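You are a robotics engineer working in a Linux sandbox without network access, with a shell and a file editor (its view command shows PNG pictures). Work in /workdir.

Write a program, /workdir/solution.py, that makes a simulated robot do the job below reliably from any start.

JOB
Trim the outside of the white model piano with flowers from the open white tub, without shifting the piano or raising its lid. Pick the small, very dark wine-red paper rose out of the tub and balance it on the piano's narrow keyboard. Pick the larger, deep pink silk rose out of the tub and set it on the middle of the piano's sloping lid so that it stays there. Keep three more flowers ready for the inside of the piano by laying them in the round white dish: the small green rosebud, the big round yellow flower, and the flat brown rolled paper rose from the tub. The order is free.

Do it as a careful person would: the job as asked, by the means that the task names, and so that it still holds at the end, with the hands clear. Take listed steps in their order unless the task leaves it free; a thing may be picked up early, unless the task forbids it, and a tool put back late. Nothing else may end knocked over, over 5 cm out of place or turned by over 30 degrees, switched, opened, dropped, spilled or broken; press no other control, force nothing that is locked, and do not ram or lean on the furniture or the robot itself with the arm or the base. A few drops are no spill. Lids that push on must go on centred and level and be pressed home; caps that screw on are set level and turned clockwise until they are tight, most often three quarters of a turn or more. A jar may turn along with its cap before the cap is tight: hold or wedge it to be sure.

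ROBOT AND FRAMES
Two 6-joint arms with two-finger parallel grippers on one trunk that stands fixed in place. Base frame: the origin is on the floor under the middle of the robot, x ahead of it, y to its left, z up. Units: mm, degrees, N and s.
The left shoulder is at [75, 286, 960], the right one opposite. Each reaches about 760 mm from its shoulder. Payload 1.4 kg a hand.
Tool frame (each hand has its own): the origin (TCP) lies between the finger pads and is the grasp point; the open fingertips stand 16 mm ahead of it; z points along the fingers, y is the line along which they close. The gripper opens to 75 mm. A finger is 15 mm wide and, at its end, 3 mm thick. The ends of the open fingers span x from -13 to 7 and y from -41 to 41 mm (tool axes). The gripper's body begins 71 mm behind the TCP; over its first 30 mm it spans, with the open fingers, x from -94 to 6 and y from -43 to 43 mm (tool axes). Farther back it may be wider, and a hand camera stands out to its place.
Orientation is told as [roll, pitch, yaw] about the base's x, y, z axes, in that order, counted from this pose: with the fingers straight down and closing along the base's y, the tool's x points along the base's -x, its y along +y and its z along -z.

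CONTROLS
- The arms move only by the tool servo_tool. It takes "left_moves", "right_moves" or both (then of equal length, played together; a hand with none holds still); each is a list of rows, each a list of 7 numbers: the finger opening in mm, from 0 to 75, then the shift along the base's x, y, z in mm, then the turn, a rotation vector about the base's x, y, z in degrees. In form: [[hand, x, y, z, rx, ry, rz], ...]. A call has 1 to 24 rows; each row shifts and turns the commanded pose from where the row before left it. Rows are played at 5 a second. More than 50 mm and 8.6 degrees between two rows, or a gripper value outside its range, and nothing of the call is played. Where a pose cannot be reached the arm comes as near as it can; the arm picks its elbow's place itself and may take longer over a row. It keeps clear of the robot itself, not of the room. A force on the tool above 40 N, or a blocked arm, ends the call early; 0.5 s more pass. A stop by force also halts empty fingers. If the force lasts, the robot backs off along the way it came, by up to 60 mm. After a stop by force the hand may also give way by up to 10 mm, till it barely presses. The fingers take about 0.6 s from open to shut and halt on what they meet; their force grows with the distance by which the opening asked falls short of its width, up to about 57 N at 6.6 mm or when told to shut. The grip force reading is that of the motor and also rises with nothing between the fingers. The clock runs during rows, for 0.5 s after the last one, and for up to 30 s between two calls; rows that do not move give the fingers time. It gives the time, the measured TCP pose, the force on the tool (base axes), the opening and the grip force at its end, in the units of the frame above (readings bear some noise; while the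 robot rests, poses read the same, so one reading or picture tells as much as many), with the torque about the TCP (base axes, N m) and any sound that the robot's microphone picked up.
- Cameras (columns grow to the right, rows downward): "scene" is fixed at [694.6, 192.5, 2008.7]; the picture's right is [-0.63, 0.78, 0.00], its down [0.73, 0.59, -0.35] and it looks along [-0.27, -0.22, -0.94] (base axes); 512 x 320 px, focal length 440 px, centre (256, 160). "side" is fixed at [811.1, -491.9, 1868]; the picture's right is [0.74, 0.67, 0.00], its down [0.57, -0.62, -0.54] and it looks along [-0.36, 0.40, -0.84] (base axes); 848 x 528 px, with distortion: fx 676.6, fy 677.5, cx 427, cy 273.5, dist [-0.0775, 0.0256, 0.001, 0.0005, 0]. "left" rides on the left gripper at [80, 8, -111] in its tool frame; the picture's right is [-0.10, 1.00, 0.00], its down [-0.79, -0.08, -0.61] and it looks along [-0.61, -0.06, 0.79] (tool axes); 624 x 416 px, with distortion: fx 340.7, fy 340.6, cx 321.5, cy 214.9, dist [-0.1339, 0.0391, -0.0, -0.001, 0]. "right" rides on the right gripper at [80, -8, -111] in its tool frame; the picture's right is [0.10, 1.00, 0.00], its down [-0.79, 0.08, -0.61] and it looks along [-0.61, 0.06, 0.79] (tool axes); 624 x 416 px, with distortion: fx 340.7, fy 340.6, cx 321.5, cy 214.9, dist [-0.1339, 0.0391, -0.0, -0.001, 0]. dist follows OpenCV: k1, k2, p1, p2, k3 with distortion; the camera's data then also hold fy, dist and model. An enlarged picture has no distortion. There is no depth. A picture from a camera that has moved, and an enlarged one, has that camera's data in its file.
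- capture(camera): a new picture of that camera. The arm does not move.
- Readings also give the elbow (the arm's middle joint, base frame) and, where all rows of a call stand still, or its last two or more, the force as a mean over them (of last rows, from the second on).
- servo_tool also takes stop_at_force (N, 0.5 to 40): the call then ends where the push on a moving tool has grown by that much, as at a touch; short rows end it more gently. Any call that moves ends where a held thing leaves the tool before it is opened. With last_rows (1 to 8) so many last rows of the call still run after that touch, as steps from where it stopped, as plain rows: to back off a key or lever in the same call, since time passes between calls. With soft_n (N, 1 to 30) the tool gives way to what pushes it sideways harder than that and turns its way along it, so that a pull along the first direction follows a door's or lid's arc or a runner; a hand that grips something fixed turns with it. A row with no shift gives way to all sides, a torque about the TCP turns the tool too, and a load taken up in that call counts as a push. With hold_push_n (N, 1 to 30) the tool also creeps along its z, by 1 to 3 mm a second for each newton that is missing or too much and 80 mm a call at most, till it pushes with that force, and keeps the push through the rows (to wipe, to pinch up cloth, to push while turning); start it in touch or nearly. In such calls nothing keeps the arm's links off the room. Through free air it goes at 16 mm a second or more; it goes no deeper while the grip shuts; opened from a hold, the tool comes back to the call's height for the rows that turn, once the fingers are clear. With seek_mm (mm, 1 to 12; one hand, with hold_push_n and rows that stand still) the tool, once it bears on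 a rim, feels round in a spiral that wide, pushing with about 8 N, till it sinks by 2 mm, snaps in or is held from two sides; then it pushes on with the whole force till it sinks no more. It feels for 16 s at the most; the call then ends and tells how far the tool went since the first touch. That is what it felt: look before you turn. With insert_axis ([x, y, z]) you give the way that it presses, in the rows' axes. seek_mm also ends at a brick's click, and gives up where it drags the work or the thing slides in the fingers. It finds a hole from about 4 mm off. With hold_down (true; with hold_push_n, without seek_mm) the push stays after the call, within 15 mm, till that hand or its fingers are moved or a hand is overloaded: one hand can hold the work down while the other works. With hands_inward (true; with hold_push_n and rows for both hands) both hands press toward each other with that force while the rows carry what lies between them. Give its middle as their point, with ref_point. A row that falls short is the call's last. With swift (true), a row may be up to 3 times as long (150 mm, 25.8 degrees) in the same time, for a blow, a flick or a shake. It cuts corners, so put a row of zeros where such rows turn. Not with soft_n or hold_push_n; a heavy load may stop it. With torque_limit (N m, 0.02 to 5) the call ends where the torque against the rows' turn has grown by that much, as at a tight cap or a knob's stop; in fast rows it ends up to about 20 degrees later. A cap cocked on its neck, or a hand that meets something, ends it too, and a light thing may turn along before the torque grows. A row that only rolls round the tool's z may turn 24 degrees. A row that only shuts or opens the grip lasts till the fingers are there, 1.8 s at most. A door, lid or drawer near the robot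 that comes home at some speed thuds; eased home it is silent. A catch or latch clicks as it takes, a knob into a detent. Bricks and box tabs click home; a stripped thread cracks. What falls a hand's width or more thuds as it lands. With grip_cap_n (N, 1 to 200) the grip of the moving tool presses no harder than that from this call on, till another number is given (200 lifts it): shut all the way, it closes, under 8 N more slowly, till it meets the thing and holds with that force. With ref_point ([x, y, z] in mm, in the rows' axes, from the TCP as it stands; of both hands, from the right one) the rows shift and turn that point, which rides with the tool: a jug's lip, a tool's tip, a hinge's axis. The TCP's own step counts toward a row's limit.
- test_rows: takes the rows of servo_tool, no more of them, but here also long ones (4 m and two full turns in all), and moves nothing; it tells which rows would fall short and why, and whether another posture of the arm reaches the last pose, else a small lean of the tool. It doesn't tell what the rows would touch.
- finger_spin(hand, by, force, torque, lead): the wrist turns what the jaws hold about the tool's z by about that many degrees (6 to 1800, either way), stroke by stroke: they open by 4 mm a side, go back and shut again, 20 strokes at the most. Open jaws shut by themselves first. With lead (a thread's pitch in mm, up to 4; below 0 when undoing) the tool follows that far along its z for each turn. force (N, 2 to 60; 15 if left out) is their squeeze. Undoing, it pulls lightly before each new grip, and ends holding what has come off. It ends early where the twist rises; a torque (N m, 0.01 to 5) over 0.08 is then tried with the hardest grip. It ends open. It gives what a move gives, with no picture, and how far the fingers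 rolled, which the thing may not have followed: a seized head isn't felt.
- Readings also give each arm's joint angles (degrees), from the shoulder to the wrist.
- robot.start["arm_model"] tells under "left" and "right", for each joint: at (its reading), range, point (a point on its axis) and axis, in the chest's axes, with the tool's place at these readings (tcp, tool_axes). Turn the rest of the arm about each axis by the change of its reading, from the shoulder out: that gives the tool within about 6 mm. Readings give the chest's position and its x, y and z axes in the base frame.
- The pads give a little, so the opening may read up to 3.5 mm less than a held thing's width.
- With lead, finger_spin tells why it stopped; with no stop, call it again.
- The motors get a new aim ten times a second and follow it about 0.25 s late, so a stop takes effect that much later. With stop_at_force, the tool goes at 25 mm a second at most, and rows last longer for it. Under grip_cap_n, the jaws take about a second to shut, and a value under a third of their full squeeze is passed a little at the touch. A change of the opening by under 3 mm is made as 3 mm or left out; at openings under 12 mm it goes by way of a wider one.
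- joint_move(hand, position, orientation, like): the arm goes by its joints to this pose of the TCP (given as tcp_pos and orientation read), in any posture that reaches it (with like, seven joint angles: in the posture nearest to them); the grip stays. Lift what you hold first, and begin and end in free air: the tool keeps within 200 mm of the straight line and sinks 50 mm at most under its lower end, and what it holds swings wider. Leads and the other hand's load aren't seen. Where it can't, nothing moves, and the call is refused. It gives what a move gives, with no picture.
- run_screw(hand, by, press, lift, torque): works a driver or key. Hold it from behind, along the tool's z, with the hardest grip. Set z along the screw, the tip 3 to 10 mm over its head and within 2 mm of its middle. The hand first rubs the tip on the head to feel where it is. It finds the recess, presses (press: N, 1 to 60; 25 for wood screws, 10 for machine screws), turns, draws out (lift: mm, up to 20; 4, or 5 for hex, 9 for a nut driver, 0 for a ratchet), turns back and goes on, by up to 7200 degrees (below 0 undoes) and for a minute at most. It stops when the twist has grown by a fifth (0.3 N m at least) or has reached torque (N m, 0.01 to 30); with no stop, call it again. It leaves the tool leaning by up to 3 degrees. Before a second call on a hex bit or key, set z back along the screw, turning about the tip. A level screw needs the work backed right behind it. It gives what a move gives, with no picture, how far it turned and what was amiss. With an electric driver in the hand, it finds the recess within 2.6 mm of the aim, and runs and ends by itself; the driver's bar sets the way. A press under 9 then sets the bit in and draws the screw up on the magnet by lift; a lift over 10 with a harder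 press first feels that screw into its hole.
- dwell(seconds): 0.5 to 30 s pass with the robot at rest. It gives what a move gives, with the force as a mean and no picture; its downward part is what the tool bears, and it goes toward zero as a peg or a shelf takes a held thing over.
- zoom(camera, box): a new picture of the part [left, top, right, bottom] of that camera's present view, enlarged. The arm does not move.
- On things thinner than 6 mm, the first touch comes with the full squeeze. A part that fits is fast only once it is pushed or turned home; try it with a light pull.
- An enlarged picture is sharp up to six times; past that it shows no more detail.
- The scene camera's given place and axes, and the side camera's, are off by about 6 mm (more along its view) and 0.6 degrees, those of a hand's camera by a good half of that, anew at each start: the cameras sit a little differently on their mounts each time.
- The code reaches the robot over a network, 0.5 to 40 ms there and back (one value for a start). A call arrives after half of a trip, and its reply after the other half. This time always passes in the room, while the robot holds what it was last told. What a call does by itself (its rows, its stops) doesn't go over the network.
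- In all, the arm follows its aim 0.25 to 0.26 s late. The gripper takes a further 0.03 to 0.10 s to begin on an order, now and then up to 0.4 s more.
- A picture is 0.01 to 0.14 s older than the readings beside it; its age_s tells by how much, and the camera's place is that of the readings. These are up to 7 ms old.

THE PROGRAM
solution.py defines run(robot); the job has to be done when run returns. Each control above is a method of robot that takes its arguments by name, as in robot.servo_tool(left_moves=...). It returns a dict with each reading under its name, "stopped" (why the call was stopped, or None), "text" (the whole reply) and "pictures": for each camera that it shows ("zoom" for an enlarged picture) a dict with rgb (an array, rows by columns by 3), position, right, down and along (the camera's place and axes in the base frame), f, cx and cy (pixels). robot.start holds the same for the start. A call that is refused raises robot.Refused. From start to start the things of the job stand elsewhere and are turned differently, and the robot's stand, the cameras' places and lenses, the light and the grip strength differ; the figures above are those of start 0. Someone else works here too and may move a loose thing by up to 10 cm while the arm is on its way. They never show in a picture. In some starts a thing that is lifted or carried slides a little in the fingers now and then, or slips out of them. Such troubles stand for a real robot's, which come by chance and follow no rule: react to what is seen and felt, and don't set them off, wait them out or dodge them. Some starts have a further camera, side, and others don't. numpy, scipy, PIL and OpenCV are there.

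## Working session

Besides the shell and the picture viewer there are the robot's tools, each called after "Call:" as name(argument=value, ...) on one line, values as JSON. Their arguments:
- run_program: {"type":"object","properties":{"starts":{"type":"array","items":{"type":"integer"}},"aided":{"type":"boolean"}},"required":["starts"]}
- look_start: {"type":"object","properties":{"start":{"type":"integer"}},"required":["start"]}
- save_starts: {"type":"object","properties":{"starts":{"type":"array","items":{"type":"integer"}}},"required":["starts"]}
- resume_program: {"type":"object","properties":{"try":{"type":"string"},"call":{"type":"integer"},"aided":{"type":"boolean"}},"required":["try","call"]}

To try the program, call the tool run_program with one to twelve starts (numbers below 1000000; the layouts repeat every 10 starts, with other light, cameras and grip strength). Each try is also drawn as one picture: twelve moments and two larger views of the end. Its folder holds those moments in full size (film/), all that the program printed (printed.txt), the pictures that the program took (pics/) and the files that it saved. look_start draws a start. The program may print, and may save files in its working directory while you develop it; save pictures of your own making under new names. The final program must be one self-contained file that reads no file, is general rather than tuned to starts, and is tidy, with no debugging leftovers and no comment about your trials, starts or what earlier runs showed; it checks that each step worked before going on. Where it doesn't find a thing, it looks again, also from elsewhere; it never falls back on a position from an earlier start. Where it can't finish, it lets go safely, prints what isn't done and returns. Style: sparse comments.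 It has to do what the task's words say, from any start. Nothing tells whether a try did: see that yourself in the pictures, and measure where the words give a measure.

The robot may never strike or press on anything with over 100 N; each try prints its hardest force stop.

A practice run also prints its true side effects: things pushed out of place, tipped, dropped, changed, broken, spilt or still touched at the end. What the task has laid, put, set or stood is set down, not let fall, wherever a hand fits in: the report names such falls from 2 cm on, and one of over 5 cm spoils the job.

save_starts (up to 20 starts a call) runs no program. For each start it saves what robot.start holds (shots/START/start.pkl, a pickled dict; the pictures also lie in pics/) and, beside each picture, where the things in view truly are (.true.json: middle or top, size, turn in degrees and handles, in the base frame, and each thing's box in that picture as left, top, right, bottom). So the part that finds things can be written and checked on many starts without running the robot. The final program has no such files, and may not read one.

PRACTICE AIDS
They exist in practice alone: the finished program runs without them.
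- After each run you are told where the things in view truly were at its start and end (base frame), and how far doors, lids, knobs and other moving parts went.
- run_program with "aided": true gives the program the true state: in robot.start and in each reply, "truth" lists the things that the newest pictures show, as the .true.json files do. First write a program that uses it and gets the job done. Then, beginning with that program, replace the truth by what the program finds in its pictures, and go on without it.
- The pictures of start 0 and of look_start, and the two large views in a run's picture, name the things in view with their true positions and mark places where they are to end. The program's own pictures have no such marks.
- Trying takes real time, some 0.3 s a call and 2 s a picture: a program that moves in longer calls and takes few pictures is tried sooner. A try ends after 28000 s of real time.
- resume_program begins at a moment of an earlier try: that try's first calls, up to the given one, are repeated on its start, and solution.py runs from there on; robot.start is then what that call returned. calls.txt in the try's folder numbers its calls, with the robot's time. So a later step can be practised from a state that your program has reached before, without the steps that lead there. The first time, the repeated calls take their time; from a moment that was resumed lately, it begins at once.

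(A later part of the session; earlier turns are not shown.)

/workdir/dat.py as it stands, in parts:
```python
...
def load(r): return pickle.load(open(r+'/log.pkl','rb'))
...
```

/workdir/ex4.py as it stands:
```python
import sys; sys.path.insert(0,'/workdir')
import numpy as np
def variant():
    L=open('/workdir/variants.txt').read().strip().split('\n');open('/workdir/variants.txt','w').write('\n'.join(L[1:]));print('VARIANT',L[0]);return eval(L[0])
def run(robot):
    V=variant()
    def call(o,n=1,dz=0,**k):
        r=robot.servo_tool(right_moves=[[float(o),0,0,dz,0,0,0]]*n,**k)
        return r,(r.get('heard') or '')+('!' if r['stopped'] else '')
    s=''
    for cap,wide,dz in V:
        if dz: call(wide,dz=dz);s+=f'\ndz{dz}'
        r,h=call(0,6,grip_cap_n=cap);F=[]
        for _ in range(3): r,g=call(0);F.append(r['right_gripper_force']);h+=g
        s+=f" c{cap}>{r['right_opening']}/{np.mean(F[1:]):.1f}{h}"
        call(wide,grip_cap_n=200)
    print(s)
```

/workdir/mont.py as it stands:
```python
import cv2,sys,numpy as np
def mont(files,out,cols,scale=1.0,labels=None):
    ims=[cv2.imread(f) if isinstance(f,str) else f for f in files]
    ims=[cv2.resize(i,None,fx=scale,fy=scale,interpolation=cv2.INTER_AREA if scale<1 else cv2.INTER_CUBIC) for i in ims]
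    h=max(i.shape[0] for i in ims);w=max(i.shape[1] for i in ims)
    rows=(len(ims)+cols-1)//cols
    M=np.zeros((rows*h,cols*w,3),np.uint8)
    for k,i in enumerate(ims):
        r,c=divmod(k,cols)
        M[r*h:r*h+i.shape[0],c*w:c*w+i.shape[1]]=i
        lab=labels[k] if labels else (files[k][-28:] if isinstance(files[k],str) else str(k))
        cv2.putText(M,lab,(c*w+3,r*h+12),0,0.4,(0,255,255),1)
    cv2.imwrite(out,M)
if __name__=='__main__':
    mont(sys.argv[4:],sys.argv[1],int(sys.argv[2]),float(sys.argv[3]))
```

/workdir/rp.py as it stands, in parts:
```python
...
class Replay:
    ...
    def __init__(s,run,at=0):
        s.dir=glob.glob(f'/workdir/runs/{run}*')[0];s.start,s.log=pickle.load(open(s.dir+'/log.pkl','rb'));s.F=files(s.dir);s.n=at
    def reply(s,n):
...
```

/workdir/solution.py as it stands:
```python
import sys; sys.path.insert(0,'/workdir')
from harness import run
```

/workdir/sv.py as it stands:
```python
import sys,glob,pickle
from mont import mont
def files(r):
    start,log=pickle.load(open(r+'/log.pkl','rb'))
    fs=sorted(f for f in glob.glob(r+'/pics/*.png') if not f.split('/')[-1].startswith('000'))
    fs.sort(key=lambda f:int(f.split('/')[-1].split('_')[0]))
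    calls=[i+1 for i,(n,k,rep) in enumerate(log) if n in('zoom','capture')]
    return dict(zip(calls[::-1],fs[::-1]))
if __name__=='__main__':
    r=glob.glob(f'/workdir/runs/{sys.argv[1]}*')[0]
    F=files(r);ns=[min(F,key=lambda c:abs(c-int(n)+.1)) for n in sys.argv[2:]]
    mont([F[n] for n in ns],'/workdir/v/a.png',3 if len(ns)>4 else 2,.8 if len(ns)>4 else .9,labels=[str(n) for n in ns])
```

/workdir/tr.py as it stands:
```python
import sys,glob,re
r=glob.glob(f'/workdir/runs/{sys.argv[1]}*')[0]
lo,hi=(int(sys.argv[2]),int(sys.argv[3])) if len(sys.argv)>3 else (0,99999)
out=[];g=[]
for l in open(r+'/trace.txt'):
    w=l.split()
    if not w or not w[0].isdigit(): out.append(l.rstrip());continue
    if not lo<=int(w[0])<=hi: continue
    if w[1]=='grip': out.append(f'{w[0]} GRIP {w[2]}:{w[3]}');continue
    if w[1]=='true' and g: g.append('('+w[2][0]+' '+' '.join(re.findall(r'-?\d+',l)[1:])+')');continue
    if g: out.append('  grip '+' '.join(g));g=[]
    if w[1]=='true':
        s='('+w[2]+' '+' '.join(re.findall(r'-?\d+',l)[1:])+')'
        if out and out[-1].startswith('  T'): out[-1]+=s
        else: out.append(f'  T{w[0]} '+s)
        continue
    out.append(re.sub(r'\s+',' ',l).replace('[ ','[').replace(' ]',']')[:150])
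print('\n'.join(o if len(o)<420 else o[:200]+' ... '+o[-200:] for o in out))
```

```bash
cd /workdir && sed -i "s#^r=glob.glob(f'/workdir/runs/{sys.argv\[1\]}\*')\[0\]#r=sorted(glob.glob(f'/workdir/runs/{sys.argv[1]}*'))[0]#; s#    r=glob.glob(f'/workdir/runs/{sys.argv\[1\]}\*')\[0\]#    r=sorted(glob.glob(f'/workdir/runs/{sys.argv[1]}*'))[0]#" tr.py sv.py && sed -i "s#s.dir=glob.glob(f'/workdir/runs/{run}\*')\[0\]#s.dir=sorted(glob.glob(f'/workdir/runs/{run}*'))[0]#" rp.py && python tr.py 054_start1 40 100 | cut -c1-200 | grep -v "^  File\|^    \|^Trace\|^$\|^During"; python - <<'E'
import pickle,numpy as np
start,log=pickle.load(open('runs/054_start12/log.pkl','rb'))
for n in (171,173,174,183,196):
    name,k,r=log[n-1]
    print(n,np.round(np.sum(k['right_moves'],0),1),r['right_tcp_pos'],r['right_orientation'],r['right_joint angles'],r['right_elbow'],r['right_ft_force'],r['text'].split('\n')[-2:])
print(start['arm_model']['right'])
E
```

```text
41 mount [82. 13.2 -113.3] 
41 PLAN pink silk rose left (25, 0) 56 bite 9.0 7.6 7.6 [535.2 126.8 871.5] 
45 sighted [0.5 -1.7 -0.9] 
47 sighted [0.4 -2.7 -0.6] 
47 pick 35.0 off [0. -0.4 -0.8] 
52 pick 14 off [1.1 0.5 0.2] 
62 pick 0 off [-2.6 -0.1 -3.5] 
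  T71 (pink 460 -102 778 -89 0)
73 GRIP 39:1.6
73 @ pink true-est [3.1 4.4 1.6] tilt 0 held [-0.2 0. 5.9] 39 
  T74 (pink 461 -105 934 -89 6)
75 @ pink true-est [5.1 3.9 1.8] tilt 6 shift [0. 0. 0.] 1.0 drop 0.0 N 1.7 39 
76 STOPPED stopped in row 13 (left hand): the held thing left the tool; the commanded pose is now the measured one 
76 SOUND thud 
  T76 (pink 526 247 779 -126 0)
77 Traceback (most recent call last): 
main.Trouble: the left arm was stopped in row 13 (left hand): the held thing left the tool; the commanded pose is now the measured one
main.Trouble: the pink silk rose slipped out of the fingers
RuntimeError: input and output rank must be > 0
77 real 120 cpu 18 
171 [   0.  -136.3 -125.5   -6.3    0.4    2.   -22.3] [305.2, -102.1, 831.3] [1.4, -36.3, -11.0] [48.4, 7.4, 0.0, 136.2, 14.5, 119.7, 53.0] [96.3, -260.0, 1222.2] [3.3, 1.9, -1.2] ['chest position: [-0.1, -0.1, 960.1]', 'chest axes: [[1.0, 0.0, 0.0], [0.0, 1.0, 0.0], [0.0, 0.0, 1.0]]']
173 [  0.   -3.6  -0.5 -24.2  -0.6   0.3  -0.2] [304.5, -102.5, 827.6] [1.2, -36.1, -10.8] [48.4, 7.9, 0.0, 136.6, 13.9, 119.7, 53.0] [96.9, -258.1, 1221.1] [0.4, -1.3, 2.1] ['chest position: [-0.1, -0.1, 960.1]', 'chest axes: [[1.0, 0.0, 0.0], [0.0, 1.0, 0.0], [0.0, 0.0, 1.0]]']
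174 [ 0.  -1.6 -0.5 -2.1 -0.2 -0.  -0. ] [303.7, -102.2, 827.4] [1.1, -36.3, -10.6] [48.7, 8.0, 0.0, 136.8, 13.7, 120.0, 53.1] [96.9, -256.9, 1221.1] [0.7, -0.1, 2.6] ['chest position: [-0.1, -0.1, 960.1]', 'chest axes: [[1.0, 0.0, 0.0], [0.0, 1.0, 0.0], [0.0, 0.0, 1.0]]']
183 [  0.   -0.2  -1.  -10.1   0.    0.1  -0.1] [298.5, -109.4, 827.8] [-0.6, -35.7, -10.0] [48.7, 7.2, 0.0, 137.0, 15.9, 120.3, 53.4] [95.1, -260.0, 1221.9] [-0.7, 0.2, 2.7] ['chest position: [-0.1, -0.1, 960.1]', 'chest axes: [[1.0, 0.0, 0.0], [0.0, 1.0, 0.0], [0.0, 0.0, 1.0]]']
196 [ 0.  -0.3  0.4 -0.   0.   0.   0. ] [296.8, -112.9, 827.4] [-1.0, -35.3, -9.9] [48.3, 6.9, 0.0, 137.4, 16.3, 120.0, 53.2] [94.1, -261.1, 1221.8] [0.2, -0.7, 2.0] ['chest position: [-0.1, -0.1, 960.1]', 'chest axes: [[1.0, 0.0, 0.0], [0.0, 1.0, 0.0], [0.0, 0.0, 1.0]]']
{'at': [28.51, 11.17, 0.0, 88.01, 80.54, 89.46, 28.35], 'range': [[-148.0, 173.0], [-88.0, 118.0], [0.0, 0.0], [2.0, 175.0], [-88.0, 88.0], [2.0, 178.0], [-118.0, 118.0]], 'point': [[60.0, -300.0, -40.9], [77.6, -290.4, 0.0], [77.6, -290.4, 0.0], [122.5, -266.0, 259.0], [343.5, -146.0, 279.1], [378.5, -127.0, 205.3], [343.8, -145.5, 169.8]], 'axis': [[0.0, 0.0, 1.0], [-0.4773, 0.8787, 0.0], [0.0, 0.0, 0.0], [-0.4773, 0.8787, 0.0], [-0.4773, 0.8787, 0.0], [-0.8787, -0.4773, -0.0048], [-0.0002, 0.0106, -0.9999]], 'slides': [False, False, False, False, False, False, False], 'tcp': [299.7, -144.2, 38.9], 'tool_axes': [[-1.0, -0.0028, 0.0002], [-0.0028, 0.9999, 0.0106], [-0.0002, 0.0106, -0.9999]]}
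```

View /workdir/runs/054_start1/film.png

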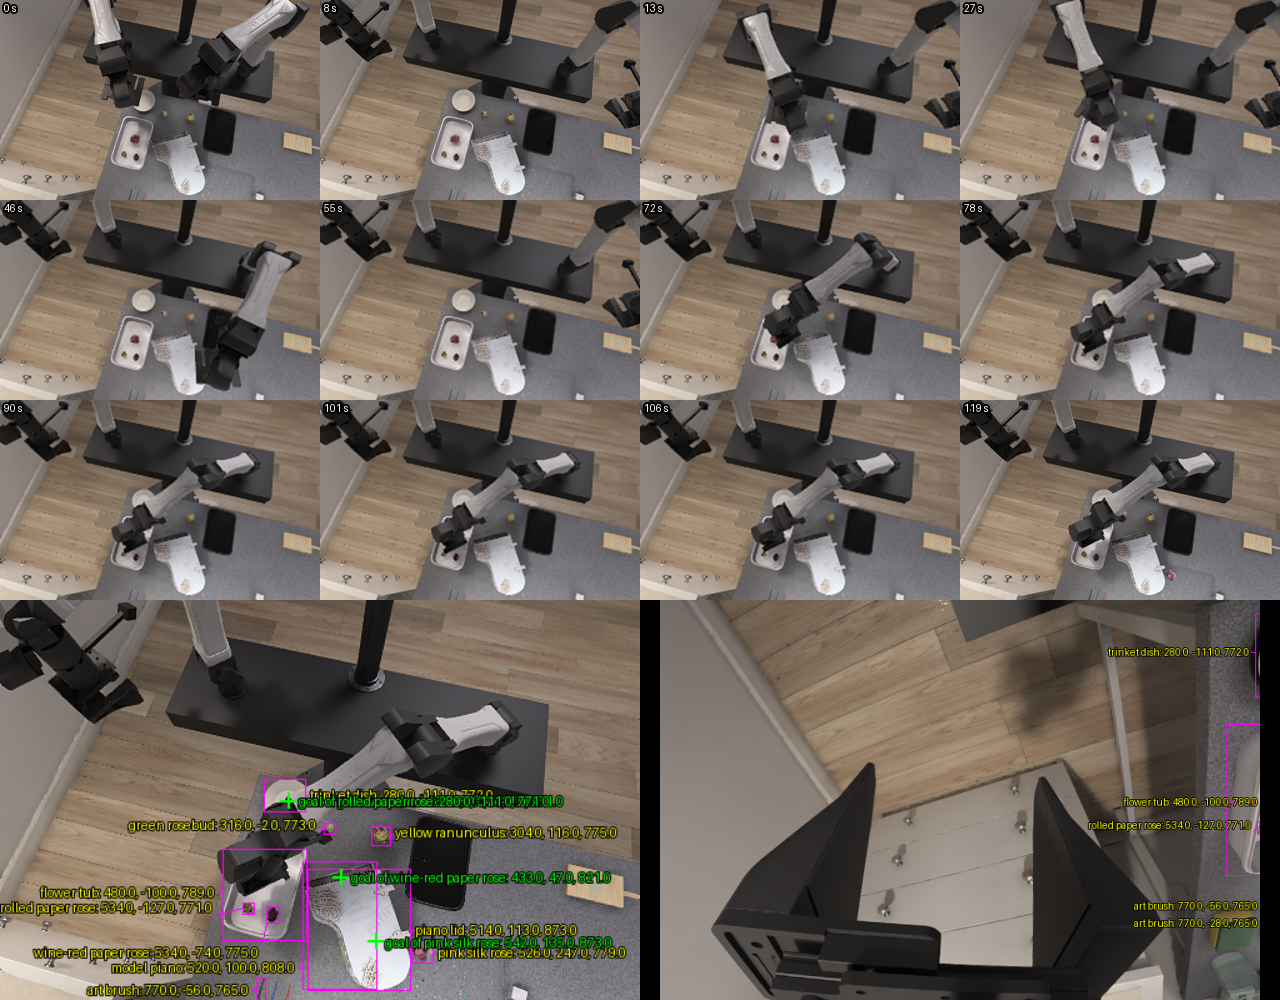

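```bash
cd /workdir && cat > ex6.py <<'E'
import sys,pickle; sys.path.insert(0,'/workdir')
import numpy as np
from ex4 import variant
def run(robot):
    V=variant();start,log=pickle.load(open('/workdir/runs/054_start1/log.pkl','rb'))
    def call(rows,**k):
        r=robot.servo_tool(left_moves=[list(map(float,x)) for x in rows],**k)
        t=[x for x in r.get('truth',[]) if 'pink' in x['name']]
        print(r['clock'],r['left_tcp_pos'],r['left_opening'],r['left_gripper_force'],r.get('heard') or '',(r['stopped'] or '')[:30],t and (np.round(np.subtract(t[0]['centre'],r['left_tcp_pos']),1).tolist(),t[0]['tilt']))
        return r['stopped']
    rows=np.array(log[75][1]['left_moves'])
    if V.get('cap'): call([[0]*7]*4,grip_cap_n=V['cap'])
    for i in range(0,len(rows),V['n']):
        if call(rows[i:i+V['n']]): return
    for k in range(V.get('more',0)):
        if call([[0,0,20*(-1)**k,0,0,0,0]]*3): return
E
printf 'import sys; sys.path.insert(0,"/workdir")\nfrom ex6 import run\n' > solution.py
cat > variants.txt <<'E'
dict(n=24,more=6)
dict(n=2,more=6)
E
python -c "
import pickle,numpy as np
np.set_printoptions(precision=1,suppress=True)
s,l=pickle.load(open('runs/054_start1/log.pkl','rb'));print(np.array(l[75][1]['left_moves']))"
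```

```text
[[  0.    7.4  20.4   1.4  -1.5   0.    2.4]
 [  0.    6.6  21.5  -0.5  -0.7   0.2   2.3]
 [  0.    6.7  21.5  -0.5  -0.7   0.2   2.3]
 [  0.    6.7  21.5  -0.4  -0.7   0.2   2.3]
 [  0.    6.7  21.6  -0.4  -0.7   0.2   2.3]
 [  0.    6.7  21.6  -0.4  -0.7   0.2   2.3]
 [  0.    6.8  21.7  -0.3  -0.7   0.2   2.3]
 [  0.    6.8  21.7  -0.3  -0.6   0.2   2.2]
 [  0.    6.8  21.7  -0.3  -0.6   0.2   2.2]
 [  0.    6.8  21.7  -0.2  -0.7   0.2   2.3]
 [  0.    6.8  21.7  -0.2  -0.7   0.2   2.3]
 [  0.   -1.1  -1.5 -24.    0.6   1.4   0. ]
 [  0.    0.    0.    0.    0.    0.    0. ]
 [  0.    0.    0.    0.    0.    0.    0. ]]
```

Call:
resume_program(try="054_start1", call=75, aided=true)

```text
start 1: the program ran to its end; ended at 114 s after 1 calls; force stops 0; side effects: trim flower was dropped, not set down; picture: runs/055_start1/film.png
truly, at the start (base frame, mm): wine-red paper rose middle [534.0, -74.0, 775.0], turned -90.0 degrees; piano keyboard top [433.0, 47.0, 821.0], turned -60.0 degrees; pink silk rose middle [460.0, -100.0, 778.0], turned -90.0 degrees; piano lid top top [542.0, 135.0, 873.0], turned -60.0 degrees; green rosebud middle [316.0, -2.0, 773.0], turned 45.0 degrees; trinket dish middle [280.0, -111.0, 772.0], turned -118.0 degrees; yellow ranunculus middle [304.0, 116.0, 775.0], turned 32.0 degrees; rolled paper rose middle [534.0, -127.0, 771.0], turned -90.0 degrees; tall support block middle [470.0, 68.0, 853.0], turned -60.0 degrees; flower tub middle [480.0, -100.0, 789.0], turned -90.0 degrees; piano lid middle [514.0, 113.0, 873.0], turned to 11.9 degrees (shut 12.0, open 96.0); black tub lid middle [330.0, 260.0, 762.0], turned -90.0 degrees; model piano middle [520.0, 100.0, 808.0], turned -60.0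 degrees; tall support block middle [575.0, 129.0, 853.0], turned -60.0 degrees
truly, at the end (base frame, mm): wine-red paper rose middle [534.0, -74.0, 775.0], turned -90.0 degrees; piano keyboard top [433.0, 47.0, 821.0], turned -60.0 degrees; pink silk rose middle [525.0, 260.0, 779.0], turned -180.0 degrees; piano lid top top [542.0, 135.0, 873.0], turned -60.0 degrees; green rosebud middle [316.0, -2.0, 773.0], turned 45.0 degrees; trinket dish middle [280.0, -111.0, 772.0], turned -118.0 degrees; yellow ranunculus middle [304.0, 116.0, 775.0], turned 32.0 degrees; rolled paper rose middle [534.0, -127.0, 771.0], turned -90.0 degrees; piano lid middle [514.0, 113.0, 873.0], turned to 11.9 degrees (shut 12.0, open 96.0); tall support block middle [575.0, 129.0, 853.0], turned -60.0 degrees; model piano middle [520.0, 100.0, 808.0], turned -60.0 degrees; tall support block middle [470.0, 68.0, 853.0], turned -60.0 degrees; glass mixing mat middle [563.0, 318.0, 762.0], turned -90.0 degrees; large wooden heart middle [709.0, 90.0, 761.0], turned -85.0 degrees; pen cap middle [744.0, 210.0, 765.0], turned 180.0 degrees; flower tub middle [480.0, -100.0, 789.0], turned -90.0 degrees
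truly, parts that move: piano lid turns from 12 (shut) to 96 (open) degrees: 11.9 at the start, 11.9 to 11.9 on the way, 11.9 at the end
VARIANT dict(n=24,more=6)
113.6 [535.8, 135.3, 928.0] 14.0 0.0 thud stopped in row 13 (left hand): ([-10.8, 124.7, -149.0], 6)
```

Call:
resume_program(try="054_start1", call=75, aided=true)

```text
start 1: the program ran to its end; ended at 116 s after 6 calls; force stops 0; side effects: trim flower was dropped, not set down; pink silk rose was let fall 5 cm into its place; picture: runs/056_start1/film.png
truly, at the start (base frame, mm): wine-red paper rose middle [534.0, -74.0, 775.0], turned -90.0 degrees; piano keyboard top [433.0, 47.0, 821.0], turned -60.0 degrees; pink silk rose middle [460.0, -100.0, 778.0], turned -90.0 degrees; piano lid top top [542.0, 135.0, 873.0], turned -60.0 degrees; green rosebud middle [316.0, -2.0, 773.0], turned 45.0 degrees; trinket dish middle [280.0, -111.0, 772.0], turned -118.0 degrees; yellow ranunculus middle [304.0, 116.0, 775.0], turned 32.0 degrees; rolled paper rose middle [534.0, -127.0, 771.0], turned -90.0 degrees; tall support block middle [470.0, 68.0, 853.0], turned -60.0 degrees; flower tub middle [480.0, -100.0, 789.0], turned -90.0 degrees; piano lid middle [514.0, 113.0, 873.0], turned to 11.9 degrees (shut 12.0, open 96.0); black tub lid middle [330.0, 260.0, 762.0], turned -90.0 degrees; model piano middle [520.0, 100.0, 808.0], turned -60.0 degrees; tall support block middle [575.0, 129.0, 853.0], turned -60.0 degrees
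truly, at the end (base frame, mm): wine-red paper rose middle [534.0, -74.0, 775.0], turned -90.0 degrees; piano keyboard top [433.0, 47.0, 821.0], turned -60.0 degrees; pink silk rose middle [538.0, 197.0, 777.0], turned 42.0 degrees; piano lid top top [542.0, 135.0, 873.0], turned -60.0 degrees; green rosebud middle [316.0, -2.0, 773.0], turned 45.0 degrees; trinket dish middle [280.0, -111.0, 772.0], turned -118.0 degrees; yellow ranunculus middle [304.0, 116.0, 775.0], turned 32.0 degrees; rolled paper rose middle [534.0, -127.0, 771.0], turned -90.0 degrees; piano lid middle [514.0, 113.0, 873.0], turned to 11.9 degrees (shut 12.0, open 96.0); tall support block middle [575.0, 129.0, 853.0], turned -60.0 degrees; model piano middle [520.0, 100.0, 808.0], turned -60.0 degrees; tall support block middle [470.0, 68.0, 853.0], turned -60.0 degrees; glass mixing mat middle [563.0, 318.0, 762.0], turned -90.0 degrees; large wooden heart middle [709.0, 90.0, 761.0], turned -85.0 degrees; pen cap middle [744.0, 210.0, 765.0], turned 180.0 degrees; flower tub middle [480.0, -100.0, 789.0], turned -90.0 degrees
truly, parts that move: piano lid turns from 12 (shut) to 96 (open) degrees: 11.9 at the start, 11.9 to 11.9 on the way, 11.9 at the end
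VARIANT dict(n=2,more=6)
110.5 [475.4, -57.9, 942.8] 39.4 2.1   ([0.6, -3.1, -6.8], 8)
111.4 [489.0, -14.1, 941.9] 39.4 2.2   ([0.0, -3.9, -4.9], 8)
112.3 [502.0, 28.6, 941.8] 39.4 2.1   ([0.0, -3.6, -4.8], 9)
113.2 [515.7, 71.8, 941.8] 39.4 1.9   ([0.3, -2.8, -4.8], 11)
114.1 [528.9, 115.0, 941.8] 39.4 1.9   ([1.1, -3.0, -3.8], 12)
115.8 [534.6, 134.5, 930.7] 23.0 0.2  stopped in row 2 (left hand):  ([5.4, 62.5, -153.7], 39)
```

```bash
cd /workdir && cat > variants.txt <<'E'
dict(n=-1,more=12)
dict(n=2,more=6,cap=6)
E
```

```text
(no output)
```

Call:
resume_program(try="054_start1", call=75, aided=true)

```text
start 1: the program ran to its end; ended at 118 s after 6 calls; force stops 0; side effects: trim flower was dropped, not set down; pink silk rose was let fall 17 cm into its place; picture: runs/057_start1/film.png
truly, at the start (base frame, mm): wine-red paper rose middle [534.0, -74.0, 775.0], turned -90.0 degrees; piano keyboard top [433.0, 47.0, 821.0], turned -60.0 degrees; pink silk rose middle [460.0, -100.0, 778.0], turned -90.0 degrees; piano lid top top [542.0, 135.0, 873.0], turned -60.0 degrees; green rosebud middle [316.0, -2.0, 773.0], turned 45.0 degrees; trinket dish middle [280.0, -111.0, 772.0], turned -118.0 degrees; yellow ranunculus middle [304.0, 116.0, 775.0], turned 32.0 degrees; rolled paper rose middle [534.0, -127.0, 771.0], turned -90.0 degrees; tall support block middle [470.0, 68.0, 853.0], turned -60.0 degrees; flower tub middle [480.0, -100.0, 789.0], turned -90.0 degrees; piano lid middle [514.0, 113.0, 873.0], turned to 11.9 degrees (shut 12.0, open 96.0); black tub lid middle [330.0, 260.0, 762.0], turned -90.0 degrees; model piano middle [520.0, 100.0, 808.0], turned -60.0 degrees; tall support block middle [575.0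, 129.0, 853.0], turned -60.0 degrees
truly, at the end (base frame, mm): wine-red paper rose middle [534.0, -74.0, 775.0], turned -90.0 degrees; piano keyboard top [433.0, 47.0, 821.0], turned -60.0 degrees; pink silk rose middle [507.0, -103.0, 778.0], turned 113.0 degrees; piano lid top top [542.0, 135.0, 873.0], turned -60.0 degrees; green rosebud middle [316.0, -2.0, 773.0], turned 45.0 degrees; trinket dish middle [280.0, -111.0, 772.0], turned -118.0 degrees; yellow ranunculus middle [304.0, 116.0, 775.0], turned 32.0 degrees; rolled paper rose middle [536.0, -128.0, 771.0], turned -93.0 degrees; flower tub middle [480.0, -100.0, 789.0], turned -90.0 degrees; tall support block middle [470.0, 68.0, 853.0], turned -60.0 degrees; piano lid middle [514.0, 113.0, 873.0], turned to 11.9 degrees (shut 12.0, open 96.0); model piano middle [520.0, 100.0, 808.0], turned -60.0 degrees; tall support block middle [575.0, 129.0, 853.0], turned -60.0 degrees; large wooden heart middle [709.0, 90.0, 761.0], turned -85.0 degrees; art brush middle [770.0, -56.0, 765.0], turned 0.0 degrees; art brush middle [770.0, -28.0, 765.0], turned 0.0 degrees
truly, parts that move: piano lid turns from 12 (shut) to 96 (open) degrees: 11.9 at the start, 11.9 to 11.9 on the way, 11.9 at the end
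VARIANT dict(n=-1,more=12)
110.7 [460.8, -40.4, 942.9] 39.4 2.1   ([-0.8, -4.6, -5.9], 6)
111.8 [460.9, -99.1, 951.5] 39.4 2.2   ([1.1, -2.9, -5.5], 7)
112.9 [461.2, -40.2, 943.8] 39.4 2.1   ([-0.2, -3.8, -5.8], 6)
114.0 [461.2, -98.2, 952.9] 39.4 1.9   ([0.8, -3.8, -5.9], 7)
115.3 [461.0, -39.7, 943.4] 39.4 1.9   ([-1.0, -4.3, -6.4], 6)
118.0 [461.2, -98.7, 954.4] 12.1 0.2 thud stopped in row 3 (left hand):  ([45.8, -4.3, -176.4], 0)
```

Call:
resume_program(try="054_start1", call=75, aided=true)

```text
start 1: the program ran to its end; ended at 125 s after 14 calls; force stops 0; side effects: trim flower was dropped, not set down; pink silk rose was let fall 15 cm into its place; picture: runs/058_start1/film.png
truly, at the start (base frame, mm): wine-red paper rose middle [534.0, -74.0, 775.0], turned -90.0 degrees; piano keyboard top [433.0, 47.0, 821.0], turned -60.0 degrees; pink silk rose middle [460.0, -100.0, 778.0], turned -90.0 degrees; piano lid top top [542.0, 135.0, 873.0], turned -60.0 degrees; green rosebud middle [316.0, -2.0, 773.0], turned 45.0 degrees; trinket dish middle [280.0, -111.0, 772.0], turned -118.0 degrees; yellow ranunculus middle [304.0, 116.0, 775.0], turned 32.0 degrees; rolled paper rose middle [534.0, -127.0, 771.0], turned -90.0 degrees; tall support block middle [470.0, 68.0, 853.0], turned -60.0 degrees; flower tub middle [480.0, -100.0, 789.0], turned -90.0 degrees; piano lid middle [514.0, 113.0, 873.0], turned to 11.9 degrees (shut 12.0, open 96.0); black tub lid middle [330.0, 260.0, 762.0], turned -90.0 degrees; model piano middle [520.0, 100.0, 808.0], turned -60.0 degrees; tall support block middle [575.0, 129.0, 853.0], turned -60.0 degrees
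truly, at the end (base frame, mm): wine-red paper rose middle [534.0, -74.0, 775.0], turned -90.0 degrees; piano keyboard top [433.0, 47.0, 821.0], turned -60.0 degrees; pink silk rose middle [505.0, -95.0, 778.0], turned 133.0 degrees; piano lid top top [542.0, 135.0, 873.0], turned -60.0 degrees; green rosebud middle [316.0, -2.0, 773.0], turned 45.0 degrees; trinket dish middle [280.0, -111.0, 772.0], turned -118.0 degrees; yellow ranunculus middle [304.0, 116.0, 775.0], turned 32.0 degrees; rolled paper rose middle [534.0, -128.0, 771.0], turned -91.0 degrees; piano lid middle [514.0, 113.0, 873.0], turned to 11.9 degrees (shut 12.0, open 96.0); tall support block middle [575.0, 129.0, 853.0], turned -60.0 degrees; model piano middle [520.0, 100.0, 808.0], turned -60.0 degrees; tall support block middle [470.0, 68.0, 853.0], turned -60.0 degrees; glass mixing mat middle [563.0, 318.0, 762.0], turned -90.0 degrees; large wooden heart middle [709.0, 90.0, 761.0], turned -85.0 degrees; pen cap middle [744.0, 210.0, 765.0], turned 180.0 degrees; flower tub middle [480.0, -100.0, 789.0], turned -90.0 degrees
truly, parts that move: piano lid turns from 12 (shut) to 96 (open) degrees: 11.9 at the start, 11.9 to 11.9 on the way, 11.9 at the end
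VARIANT dict(n=2,more=6,cap=6)
111.8 [461.0, -100.5, 949.9] 13.0 0.0 thud stopped in row 3 (left hand):  ([44.0, 5.5, -171.9], 0)
112.7 [476.0, -58.0, 943.9] 0.0 29.0   ([29.0, -37.0, -165.9], 0)
113.6 [488.6, -14.8, 943.6] 0.0 28.3   ([16.4, -80.2, -165.6], 0)
114.5 [502.1, 28.6, 941.9] 0.0 28.9   ([2.9, -123.6, -163.9], 0)
115.5 [515.7, 70.8, 941.9] 0.0 28.4   ([-10.7, -165.8, -163.9], 0)
116.5 [529.2, 115.0, 942.5] 0.0 27.8   ([-24.2, -210.0, -164.5], 0)
117.6 [537.0, 134.4, 929.0] 0.0 29.1   ([-32.0, -229.4, -151.0], 0)
118.5 [537.1, 134.7, 928.8] 0.0 28.7   ([-32.1, -229.7, -150.8], 0)
119.6 [536.5, 195.1, 916.4] 0.0 28.9   ([-31.5, -290.1, -138.4], 0)
120.7 [532.8, 136.8, 925.5] 0.0 28.5   ([-27.8, -231.8, -147.5], 0)
121.8 [534.4, 196.5, 916.9] 0.0 29.2   ([-29.4, -291.5, -138.9], 0)
123.0 [534.1, 136.4, 925.5] 0.0 28.8   ([-29.1, -231.4, -147.5], 0)
124.1 [538.0, 195.1, 920.4] 0.0 28.9   ([-33.0, -290.1, -142.4], 0)
125.2 [535.9, 135.3, 928.3] 0.0 28.6   ([-30.9, -230.3, -150.3], 0)
```

```bash
cd /workdir && grep -h "GRIP\|grip\|@ pink" runs/054_start0/trace.txt runs/054_start12/trace.txt runs/054_start14/trace.txt runs/038_start1/trace.txt | grep -B1 "@ pink" | cut -c1-130 | tr -s ' ' && python - <<'E'
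from sv import files
from mont import mont
import cv2
ims=[]
for r,n in (('054_start1',62),('054_start1',75),('038_start1',75),('054_start0',68)):
    F=files('runs/'+r);c=min((c for c in F if c>=n));im=cv2.imread(F[c]);ims.append(im[90:300,170:460]);print(c)
mont(ims,'v/a.png',2,2.0)
E
```

```text
57 grip 37 1.8
57 @ pink true-est [-10.8 2.2 2.5] tilt 0 held [2.3 0. 7.8] 37
59 @ pink true-est [-11.7 2.3 2.7] tilt 12 shift [0. 0. 0.] 1.0 drop 0.0 N 1.2 37
61 @ pink true-est [-12.2 2.5 5.1] tilt 12 shift [0. 0. 0.] 0.63 drop 0.0 N 1.5 37
63 @ pink true-est [-12.2 2.5 5.1] tilt 11 shift [0. 0. 0.] 0.65 drop 0.0 N 1.0 37
65 @ pink true-est [-12.6 2.1 4.7] tilt 12 shift [0. 0. 0.] 0.66 drop 0.0 N 0.8 37
--
60 grip 39 1.1
60 @ pink true-est [ 7.6 -1.3 -2.5] tilt 0 held [4.8 0. 7.3] 39
62 @ pink true-est [ 9.2 -2.2 -2.4] tilt 11 shift [0. 0. 0.] 1.0 drop 0.0 N 1.5 39
64 @ pink true-est [ 8.3 -1.2 -2.1] tilt 11 shift [0. 0. 0.] 0.71 drop 0.0 N 1.6 39
66 @ pink true-est [ 8.3 -2.6 -1.8] tilt 11 shift [0. 0. 0.] 0.66 drop 0.0 N 0.8 39
76 @ pink true-est [ 7.9 -2. -2.6] tilt 11 shift [0. 0. 0.] 0.72 drop 0.0 N 1.3 39
--
56 grip 35 2.3
56 @ pink true-est [ 1.8 -0.4 -0.6] tilt 0 held [0.7 0. 6.8] 35
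58 @ pink true-est [ 2.8 0.3 -0.8] tilt 12 shift [0. 0. 0.] 1.0 drop 0.0 N 2.5 35
60 @ pink true-est [ 0.7 -1.2 0.5] tilt 12 shift [0. 0. 0.] 0.75 drop 0.0 N 2.1 35
62 @ pink true-est [ 1.8 -1.1 -0.3] tilt 11 shift [0. 0. 0.] 0.77 drop 0.0 N 1.7 35
66 @ pink true-est [ 1.5 -0.6 0.2] tilt 12 shift [0. 0. 0.] 0.71 drop 0.0 N 2.4 35
--
73 grip 41 1.5
73 @ pink true-est [2.8 3.5 0.6] tilt 0 held [ 0.8 -0. 6.3] 41
75 @ pink true-est [ 4.2 3. -0.2] tilt 5 shift [0. 0. 0.] 1.0 drop 0.0 N 2.1
77 @ pink true-est [ 1.5 2.6 -0.3] tilt 12 shift [0. 0. 0.] 0.66 drop 0.0 N 1.5
79 @ pink true-est [ 2.1 3.5 -0.5] tilt 12 shift [0. 0. 0.] 0.71 drop 0.0 N 1.8
84 @ pink true-est [ 1.8 3.6 -0.6] tilt 12 shift [0. 0. 0.] 0.69 drop 0.0 N 1.5
62
75
75
70
```

View /workdir/v/a.png

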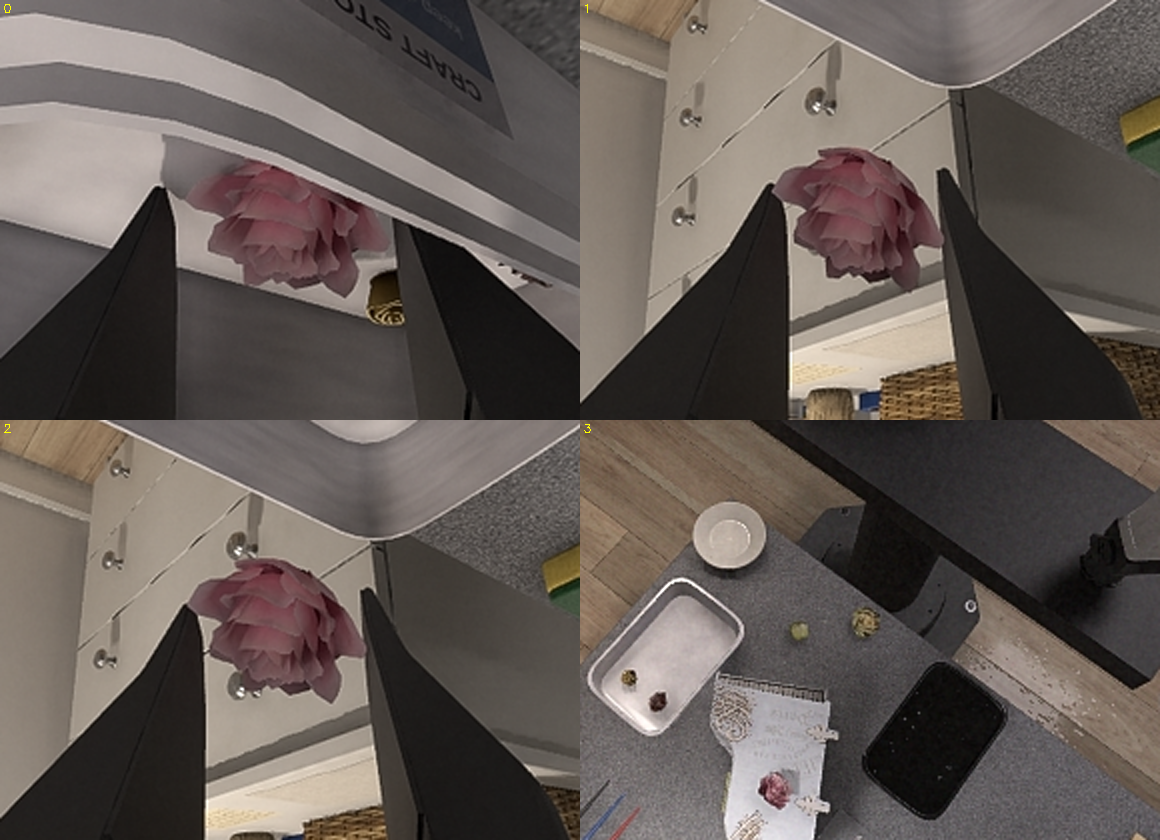

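```bash
cd /workdir && cat > ex6.py <<'E'
import sys,pickle; sys.path.insert(0,'/workdir')
import numpy as np
from ex4 import variant
def run(robot):
    V=variant();start,log=pickle.load(open('/workdir/runs/054_start1/log.pkl','rb'));S=[]
    def call(rows,**k):
        r=robot.servo_tool(left_moves=[list(map(float,x)) for x in rows],**k)
        t=[x for x in r.get('truth',[]) if 'pink' in x['name']]
        d=np.round(np.subtract(t[0]['centre'],r['left_tcp_pos'])).astype(int) if t else [0,0,0]
        S.append(f"{r['clock']:.0f}:{r['left_opening']}/{r['left_gripper_force']}({d[0]},{d[1]},{d[2]}){r.get('heard') or ''}{'!'*bool(r['stopped'])}")
        return r['stopped'] and r['left_opening']<30
    if 'cap' in V:
        if V.get('dz'): call([[56,0,0,V['dz'],0,0,0]]+[[56]+[0]*6]*2)
        call([[0]*7]*9,grip_cap_n=V['cap']);call([[0]*7]*2)
        call([[0,0,0,15,0,0,0]]*V.get('up',10))
    for k in range(V['n']):
        if call([[0,0,V['a']*(-1)**k,0,0,0,0]]*V.get('rows',6)): break
    print(*S)
E
cat > variants.txt <<'E'
dict(n=16,a=0,rows=10)
dict(cap=1.5,n=16,a=12)
dict(cap=4,n=16,a=12)
dict(cap=1.5,dz=-5,n=16,a=12)
E
```

```text
(no output)
```

Call:
resume_program(try="054_start1", call=75, aided=true)

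```text
start 1: the program ran to its end; ended at 150 s after 16 calls; force stops 0; side effects: trim flower is still touched; picture: runs/059_start1/film.png
truly, at the start (base frame, mm): wine-red paper rose middle [534.0, -74.0, 775.0], turned -90.0 degrees; piano keyboard top [433.0, 47.0, 821.0], turned -60.0 degrees; pink silk rose middle [460.0, -100.0, 778.0], turned -90.0 degrees; piano lid top top [542.0, 135.0, 873.0], turned -60.0 degrees; green rosebud middle [316.0, -2.0, 773.0], turned 45.0 degrees; trinket dish middle [280.0, -111.0, 772.0], turned -118.0 degrees; yellow ranunculus middle [304.0, 116.0, 775.0], turned 32.0 degrees; rolled paper rose middle [534.0, -127.0, 771.0], turned -90.0 degrees; tall support block middle [470.0, 68.0, 853.0], turned -60.0 degrees; flower tub middle [480.0, -100.0, 789.0], turned -90.0 degrees; piano lid middle [514.0, 113.0, 873.0], turned to 11.9 degrees (shut 12.0, open 96.0); black tub lid middle [330.0, 260.0, 762.0], turned -90.0 degrees; model piano middle [520.0, 100.0, 808.0], turned -60.0 degrees; tall support block middle [575.0, 129.0, 853.0], turned -60.0 degrees
truly, at the end (base frame, mm): wine-red paper rose middle [534.0, -74.0, 775.0], turned -90.0 degrees; piano keyboard top [433.0, 47.0, 821.0], turned -60.0 degrees; pink silk rose middle [462.0, -105.0, 937.0], turned -89.0 degrees; piano lid top top [542.0, 135.0, 873.0], turned -60.0 degrees; green rosebud middle [316.0, -2.0, 773.0], turned 45.0 degrees; trinket dish middle [280.0, -111.0, 772.0], turned -118.0 degrees; yellow ranunculus middle [304.0, 116.0, 775.0], turned 32.0 degrees; rolled paper rose middle [534.0, -127.0, 771.0], turned -90.0 degrees; flower tub middle [480.0, -100.0, 789.0], turned -90.0 degrees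; tall support block middle [470.0, 68.0, 853.0], turned -60.0 degrees; piano lid middle [514.0, 113.0, 873.0], turned to 11.9 degrees (shut 12.0, open 96.0); model piano middle [520.0, 100.0, 808.0], turned -60.0 degrees; tall support block middle [575.0, 129.0, 853.0], turned -60.0 degrees; large wooden heart middle [709.0, 90.0, 761.0], turned -85.0 degrees; art brush middle [770.0, -56.0, 765.0], turned 0.0 degrees; art brush middle [770.0, -28.0, 765.0], turned 0.0 degrees
truly, parts that move: piano lid turns from 12 (shut) to 96 (open) degrees: 11.9 at the start, 11.9 to 11.9 on the way, 11.9 at the end
VARIANT dict(n=16,a=0,rows=10)
112:39.4/2.1(0,-5,-7) 115:39.4/2.2(0,-5,-7) 117:39.4/1.8(0,-5,-6) 120:39.4/1.8(0,-5,-6) 122:39.4/2.4(0,-5,-7) 125:39.4/1.7(0,-5,-7) 127:39.4/2.1(0,-5,-6) 130:39.4/2.3(1,-4,-6) 132:39.4/2.3(1,-4,-6) 135:39.4/1.9(1,-4,-7) 137:39.4/1.3(1,-4,-6) 140:39.4/2.4(1,-4,-6) 142:39.4/2.1(1,-4,-6) 145:39.4/1.8(1,-4,-7) 147:39.4/1.2(1,-4,-7) 150:39.4/1.9(1,-4,-7)
```

Call:
resume_program(try="054_start1", call=70, aided=true)

```text
start 1: the program ran to its end; ended at 115 s after 7 calls; force stops 0; side effects: trim flower was dropped, not set down; pink silk rose was let fall 12 cm into its place; picture: runs/060_start1/film.png
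truly, at the start (base frame, mm): wine-red paper rose middle [534.0, -74.0, 775.0], turned -90.0 degrees; piano keyboard top [433.0, 47.0, 821.0], turned -60.0 degrees; pink silk rose middle [460.0, -100.0, 778.0], turned -90.0 degrees; piano lid top top [542.0, 135.0, 873.0], turned -60.0 degrees; green rosebud middle [316.0, -2.0, 773.0], turned 45.0 degrees; trinket dish middle [280.0, -111.0, 772.0], turned -118.0 degrees; yellow ranunculus middle [304.0, 116.0, 775.0], turned 32.0 degrees; rolled paper rose middle [534.0, -127.0, 771.0], turned -90.0 degrees; tall support block middle [470.0, 68.0, 853.0], turned -60.0 degrees; flower tub middle [480.0, -100.0, 789.0], turned -90.0 degrees; piano lid middle [514.0, 113.0, 873.0], turned to 11.9 degrees (shut 12.0, open 96.0); black tub lid middle [330.0, 260.0, 762.0], turned -90.0 degrees; model piano middle [520.0, 100.0, 808.0], turned -60.0 degrees; tall support block middle [575.0, 129.0, 853.0], turned -60.0 degrees
truly, at the end (base frame, mm): wine-red paper rose middle [534.0, -74.0, 775.0], turned -90.0 degrees; piano keyboard top [433.0, 47.0, 821.0], turned -60.0 degrees; pink silk rose middle [496.0, -141.0, 779.0], turned -176.0 degrees; piano lid top top [542.0, 135.0, 873.0], turned -60.0 degrees; green rosebud middle [316.0, -2.0, 773.0], turned 45.0 degrees; trinket dish middle [280.0, -111.0, 772.0], turned -118.0 degrees; yellow ranunculus middle [304.0, 116.0, 775.0], turned 32.0 degrees; rolled paper rose middle [534.0, -127.0, 771.0], turned -90.0 degrees; flower tub middle [480.0, -100.0, 789.0], turned -90.0 degrees; tall support block middle [470.0, 68.0, 853.0], turned -60.0 degrees; piano lid middle [514.0, 113.0, 873.0], turned to 11.9 degrees (shut 12.0, open 96.0); model piano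 middle [520.0, 100.0, 808.0], turned -60.0 degrees; tall support block middle [575.0, 129.0, 853.0], turned -60.0 degrees; large wooden heart middle [709.0, 90.0, 761.0], turned -85.0 degrees; art brush middle [770.0, -56.0, 765.0], turned 0.0 degrees; art brush middle [770.0, -28.0, 765.0], turned 0.0 degrees
truly, parts that move: piano lid turns from 12 (shut) to 96 (open) degrees: 11.9 at the start, 11.9 to 11.9 on the way, 11.9 at the end
VARIANT dict(cap=1.5,n=16,a=12)
105:39.4/2.0(1,-1,-7) 106:39.4/1.6(1,-1,-7) 108:39.4/2.5(1,-4,-6) 110:39.4/1.4(0,-4,-6) 112:39.4/1.7(2,-3,-6) 113:39.4/2.2(-1,-4,-6) 115:14.9/0.1(35,-70,-139)!
```

Call:
resume_program(try="054_start1", call=70, aided=true)

```text
start 1: the program ran to its end; ended at 136 s after 19 calls; force stops 0; side effects: trim flower is still touched; picture: runs/061_start1/film.png
truly, at the start (base frame, mm): wine-red paper rose middle [534.0, -74.0, 775.0], turned -90.0 degrees; piano keyboard top [433.0, 47.0, 821.0], turned -60.0 degrees; pink silk rose middle [460.0, -100.0, 778.0], turned -90.0 degrees; piano lid top top [542.0, 135.0, 873.0], turned -60.0 degrees; green rosebud middle [316.0, -2.0, 773.0], turned 45.0 degrees; trinket dish middle [280.0, -111.0, 772.0], turned -118.0 degrees; yellow ranunculus middle [304.0, 116.0, 775.0], turned 32.0 degrees; rolled paper rose middle [534.0, -127.0, 771.0], turned -90.0 degrees; tall support block middle [470.0, 68.0, 853.0], turned -60.0 degrees; flower tub middle [480.0, -100.0, 789.0], turned -90.0 degrees; piano lid middle [514.0, 113.0, 873.0], turned to 11.9 degrees (shut 12.0, open 96.0); black tub lid middle [330.0, 260.0, 762.0], turned -90.0 degrees; model piano middle [520.0, 100.0, 808.0], turned -60.0 degrees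; tall support block middle [575.0, 129.0, 853.0], turned -60.0 degrees
truly, at the end (base frame, mm): wine-red paper rose middle [534.0, -74.0, 775.0], turned -90.0 degrees; piano keyboard top [433.0, 47.0, 821.0], turned -60.0 degrees; pink silk rose middle [462.0, -103.0, 912.0], turned -89.0 degrees; piano lid top top [542.0, 135.0, 873.0], turned -60.0 degrees; trinket dish middle [280.0, -111.0, 772.0], turned -118.0 degrees; yellow ranunculus middle [304.0, 116.0, 775.0], turned 32.0 degrees; rolled paper rose middle [534.0, -127.0, 771.0], turned -90.0 degrees; flower tub middle [480.0, -100.0, 789.0], turned -90.0 degrees; tall support block middle [470.0, 68.0, 853.0], turned -60.0 degrees; piano lid middle [514.0, 113.0, 873.0], turned to 11.9 degrees (shut 12.0, open 96.0); model piano middle [520.0, 100.0, 808.0], turned -60.0 degrees; tall support block middle [575.0, 129.0, 853.0], turned -60.0 degrees; large wooden heart middle [709.0, 90.0, 761.0], turned -85.0 degrees; art brush middle [770.0, -56.0, 765.0], turned 0.0 degrees; art brush middle [770.0, -28.0, 765.0], turned 0.0 degrees; sponge middle [800.0, -135.0, 776.0]
truly, parts that move: piano lid turns from 12 (shut) to 96 (open) degrees: 11.9 at the start, 11.9 to 11.9 on the way, 11.9 at the end
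VARIANT dict(cap=4,n=16,a=12)
105:37.3/2.8(2,-1,-7) 106:37.3/2.4(2,-1,-7) 108:37.3/3.3(1,-4,-6) 110:37.3/2.2(-1,-4,-6) 112:37.3/2.5(1,-3,-6) 113:37.3/3.0(-1,-4,-6) 115:37.3/3.2(2,-4,-6) 117:37.3/2.4(-1,-4,-7) 118:37.3/2.9(2,-4,-6) 120:37.3/2.5(-1,-4,-6) 122:37.3/2.9(2,-3,-6) 124:37.3/2.6(-1,-4,-6) 125:37.3/3.2(2,-4,-5) 127:37.3/2.3(-1,-4,-6) 129:37.3/2.6(2,-3,-6) 131:37.3/2.9(-1,-4,-6) 132:37.3/2.7(2,-4,-6) 134:37.3/2.7(0,-4,-6) 136:37.3/2.3(2,-4,-6)
```

Call:
resume_program(try="054_start1", call=70, aided=true)

```text
start 1: the program ran to its end; ended at 133 s after 17 calls; force stops 0; side effects: trim flower was dropped, not set down; pink silk rose was let fall 12 cm into its place; picture: runs/062_start1/film.png
truly, at the start (base frame, mm): wine-red paper rose middle [534.0, -74.0, 775.0], turned -90.0 degrees; piano keyboard top [433.0, 47.0, 821.0], turned -60.0 degrees; pink silk rose middle [460.0, -100.0, 778.0], turned -90.0 degrees; piano lid top top [542.0, 135.0, 873.0], turned -60.0 degrees; green rosebud middle [316.0, -2.0, 773.0], turned 45.0 degrees; trinket dish middle [280.0, -111.0, 772.0], turned -118.0 degrees; yellow ranunculus middle [304.0, 116.0, 775.0], turned 32.0 degrees; rolled paper rose middle [534.0, -127.0, 771.0], turned -90.0 degrees; tall support block middle [470.0, 68.0, 853.0], turned -60.0 degrees; flower tub middle [480.0, -100.0, 789.0], turned -90.0 degrees; piano lid middle [514.0, 113.0, 873.0], turned to 11.9 degrees (shut 12.0, open 96.0); black tub lid middle [330.0, 260.0, 762.0], turned -90.0 degrees; model piano middle [520.0, 100.0, 808.0], turned -60.0 degrees; tall support block middle [575.0, 129.0, 853.0], turned -60.0 degrees
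truly, at the end (base frame, mm): wine-red paper rose middle [534.0, -74.0, 775.0], turned -90.0 degrees; piano keyboard top [433.0, 47.0, 821.0], turned -60.0 degrees; pink silk rose middle [443.0, -68.0, 778.0], turned 168.0 degrees; piano lid top top [542.0, 135.0, 873.0], turned -60.0 degrees; trinket dish middle [280.0, -111.0, 772.0], turned -118.0 degrees; yellow ranunculus middle [304.0, 116.0, 775.0], turned 32.0 degrees; rolled paper rose middle [534.0, -127.0, 771.0], turned -90.0 degrees; tall support block middle [470.0, 68.0, 853.0], turned -60.0 degrees; flower tub middle [480.0, -100.0, 789.0], turned -90.0 degrees; piano lid middle [514.0, 113.0, 873.0], turned to 11.9 degrees (shut 12.0, open 96.0); model piano middle [520.0, 100.0, 808.0], turned -60.0 degrees; tall support block middle [575.0, 129.0, 853.0], turned -60.0 degrees; large wooden heart middle [709.0, 90.0, 761.0], turned -85.0 degrees; black tub lid middle [330.0, 260.0, 762.0], turned -90.0 degrees; art brush middle [770.0, -28.0, 765.0], turned 0.0 degrees; art brush middle [770.0, -56.0, 765.0], turned 0.0 degrees
truly, parts that move: piano lid turns from 12 (shut) to 96 (open) degrees: 11.9 at the start, 11.9 to 11.9 on the way, 11.9 at the end
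VARIANT dict(cap=1.5,dz=-5,n=16,a=12)
103:56.0/0.1(0,2,-7) 106:39.2/2.4(-1,0,-7) 107:39.2/1.7(-1,0,-7) 109:39.2/2.2(0,-2,-7) 111:39.2/1.7(-2,-2,-7) 113:39.2/1.7(0,-2,-7) 114:39.2/1.7(-2,-2,-7) 116:39.2/1.9(0,-2,-7) 118:39.2/1.7(-2,-3,-7) 120:39.2/1.8(1,-2,-7) 121:39.2/2.0(-3,-2,-7) 123:39.2/2.1(0,-2,-7) 125:39.2/1.4(-3,-3,-7) 126:39.2/2.0(1,-1,-7) 128:39.2/1.8(-3,-2,-8) 130:39.2/2.0(0,-2,-7) 133:11.0/0.0(-13,-39,-128)!
```

```bash
cd /workdir && sed -i "s/call(\[\[0,0,V\['a'\]/call([[V.get('o',0),0,V['a']/" ex6.py && grep -n "V.get('o'" ex6.py && cat > variants.txt <<'E'
dict(n=24,a=12,o=41)
dict(n=24,a=12)
dict(n=24,a=12)
E
```

```text
17:        if call([[V.get('o',0),0,V['a']*(-1)**k,0,0,0,0]]*V.get('rows',6)): break
```

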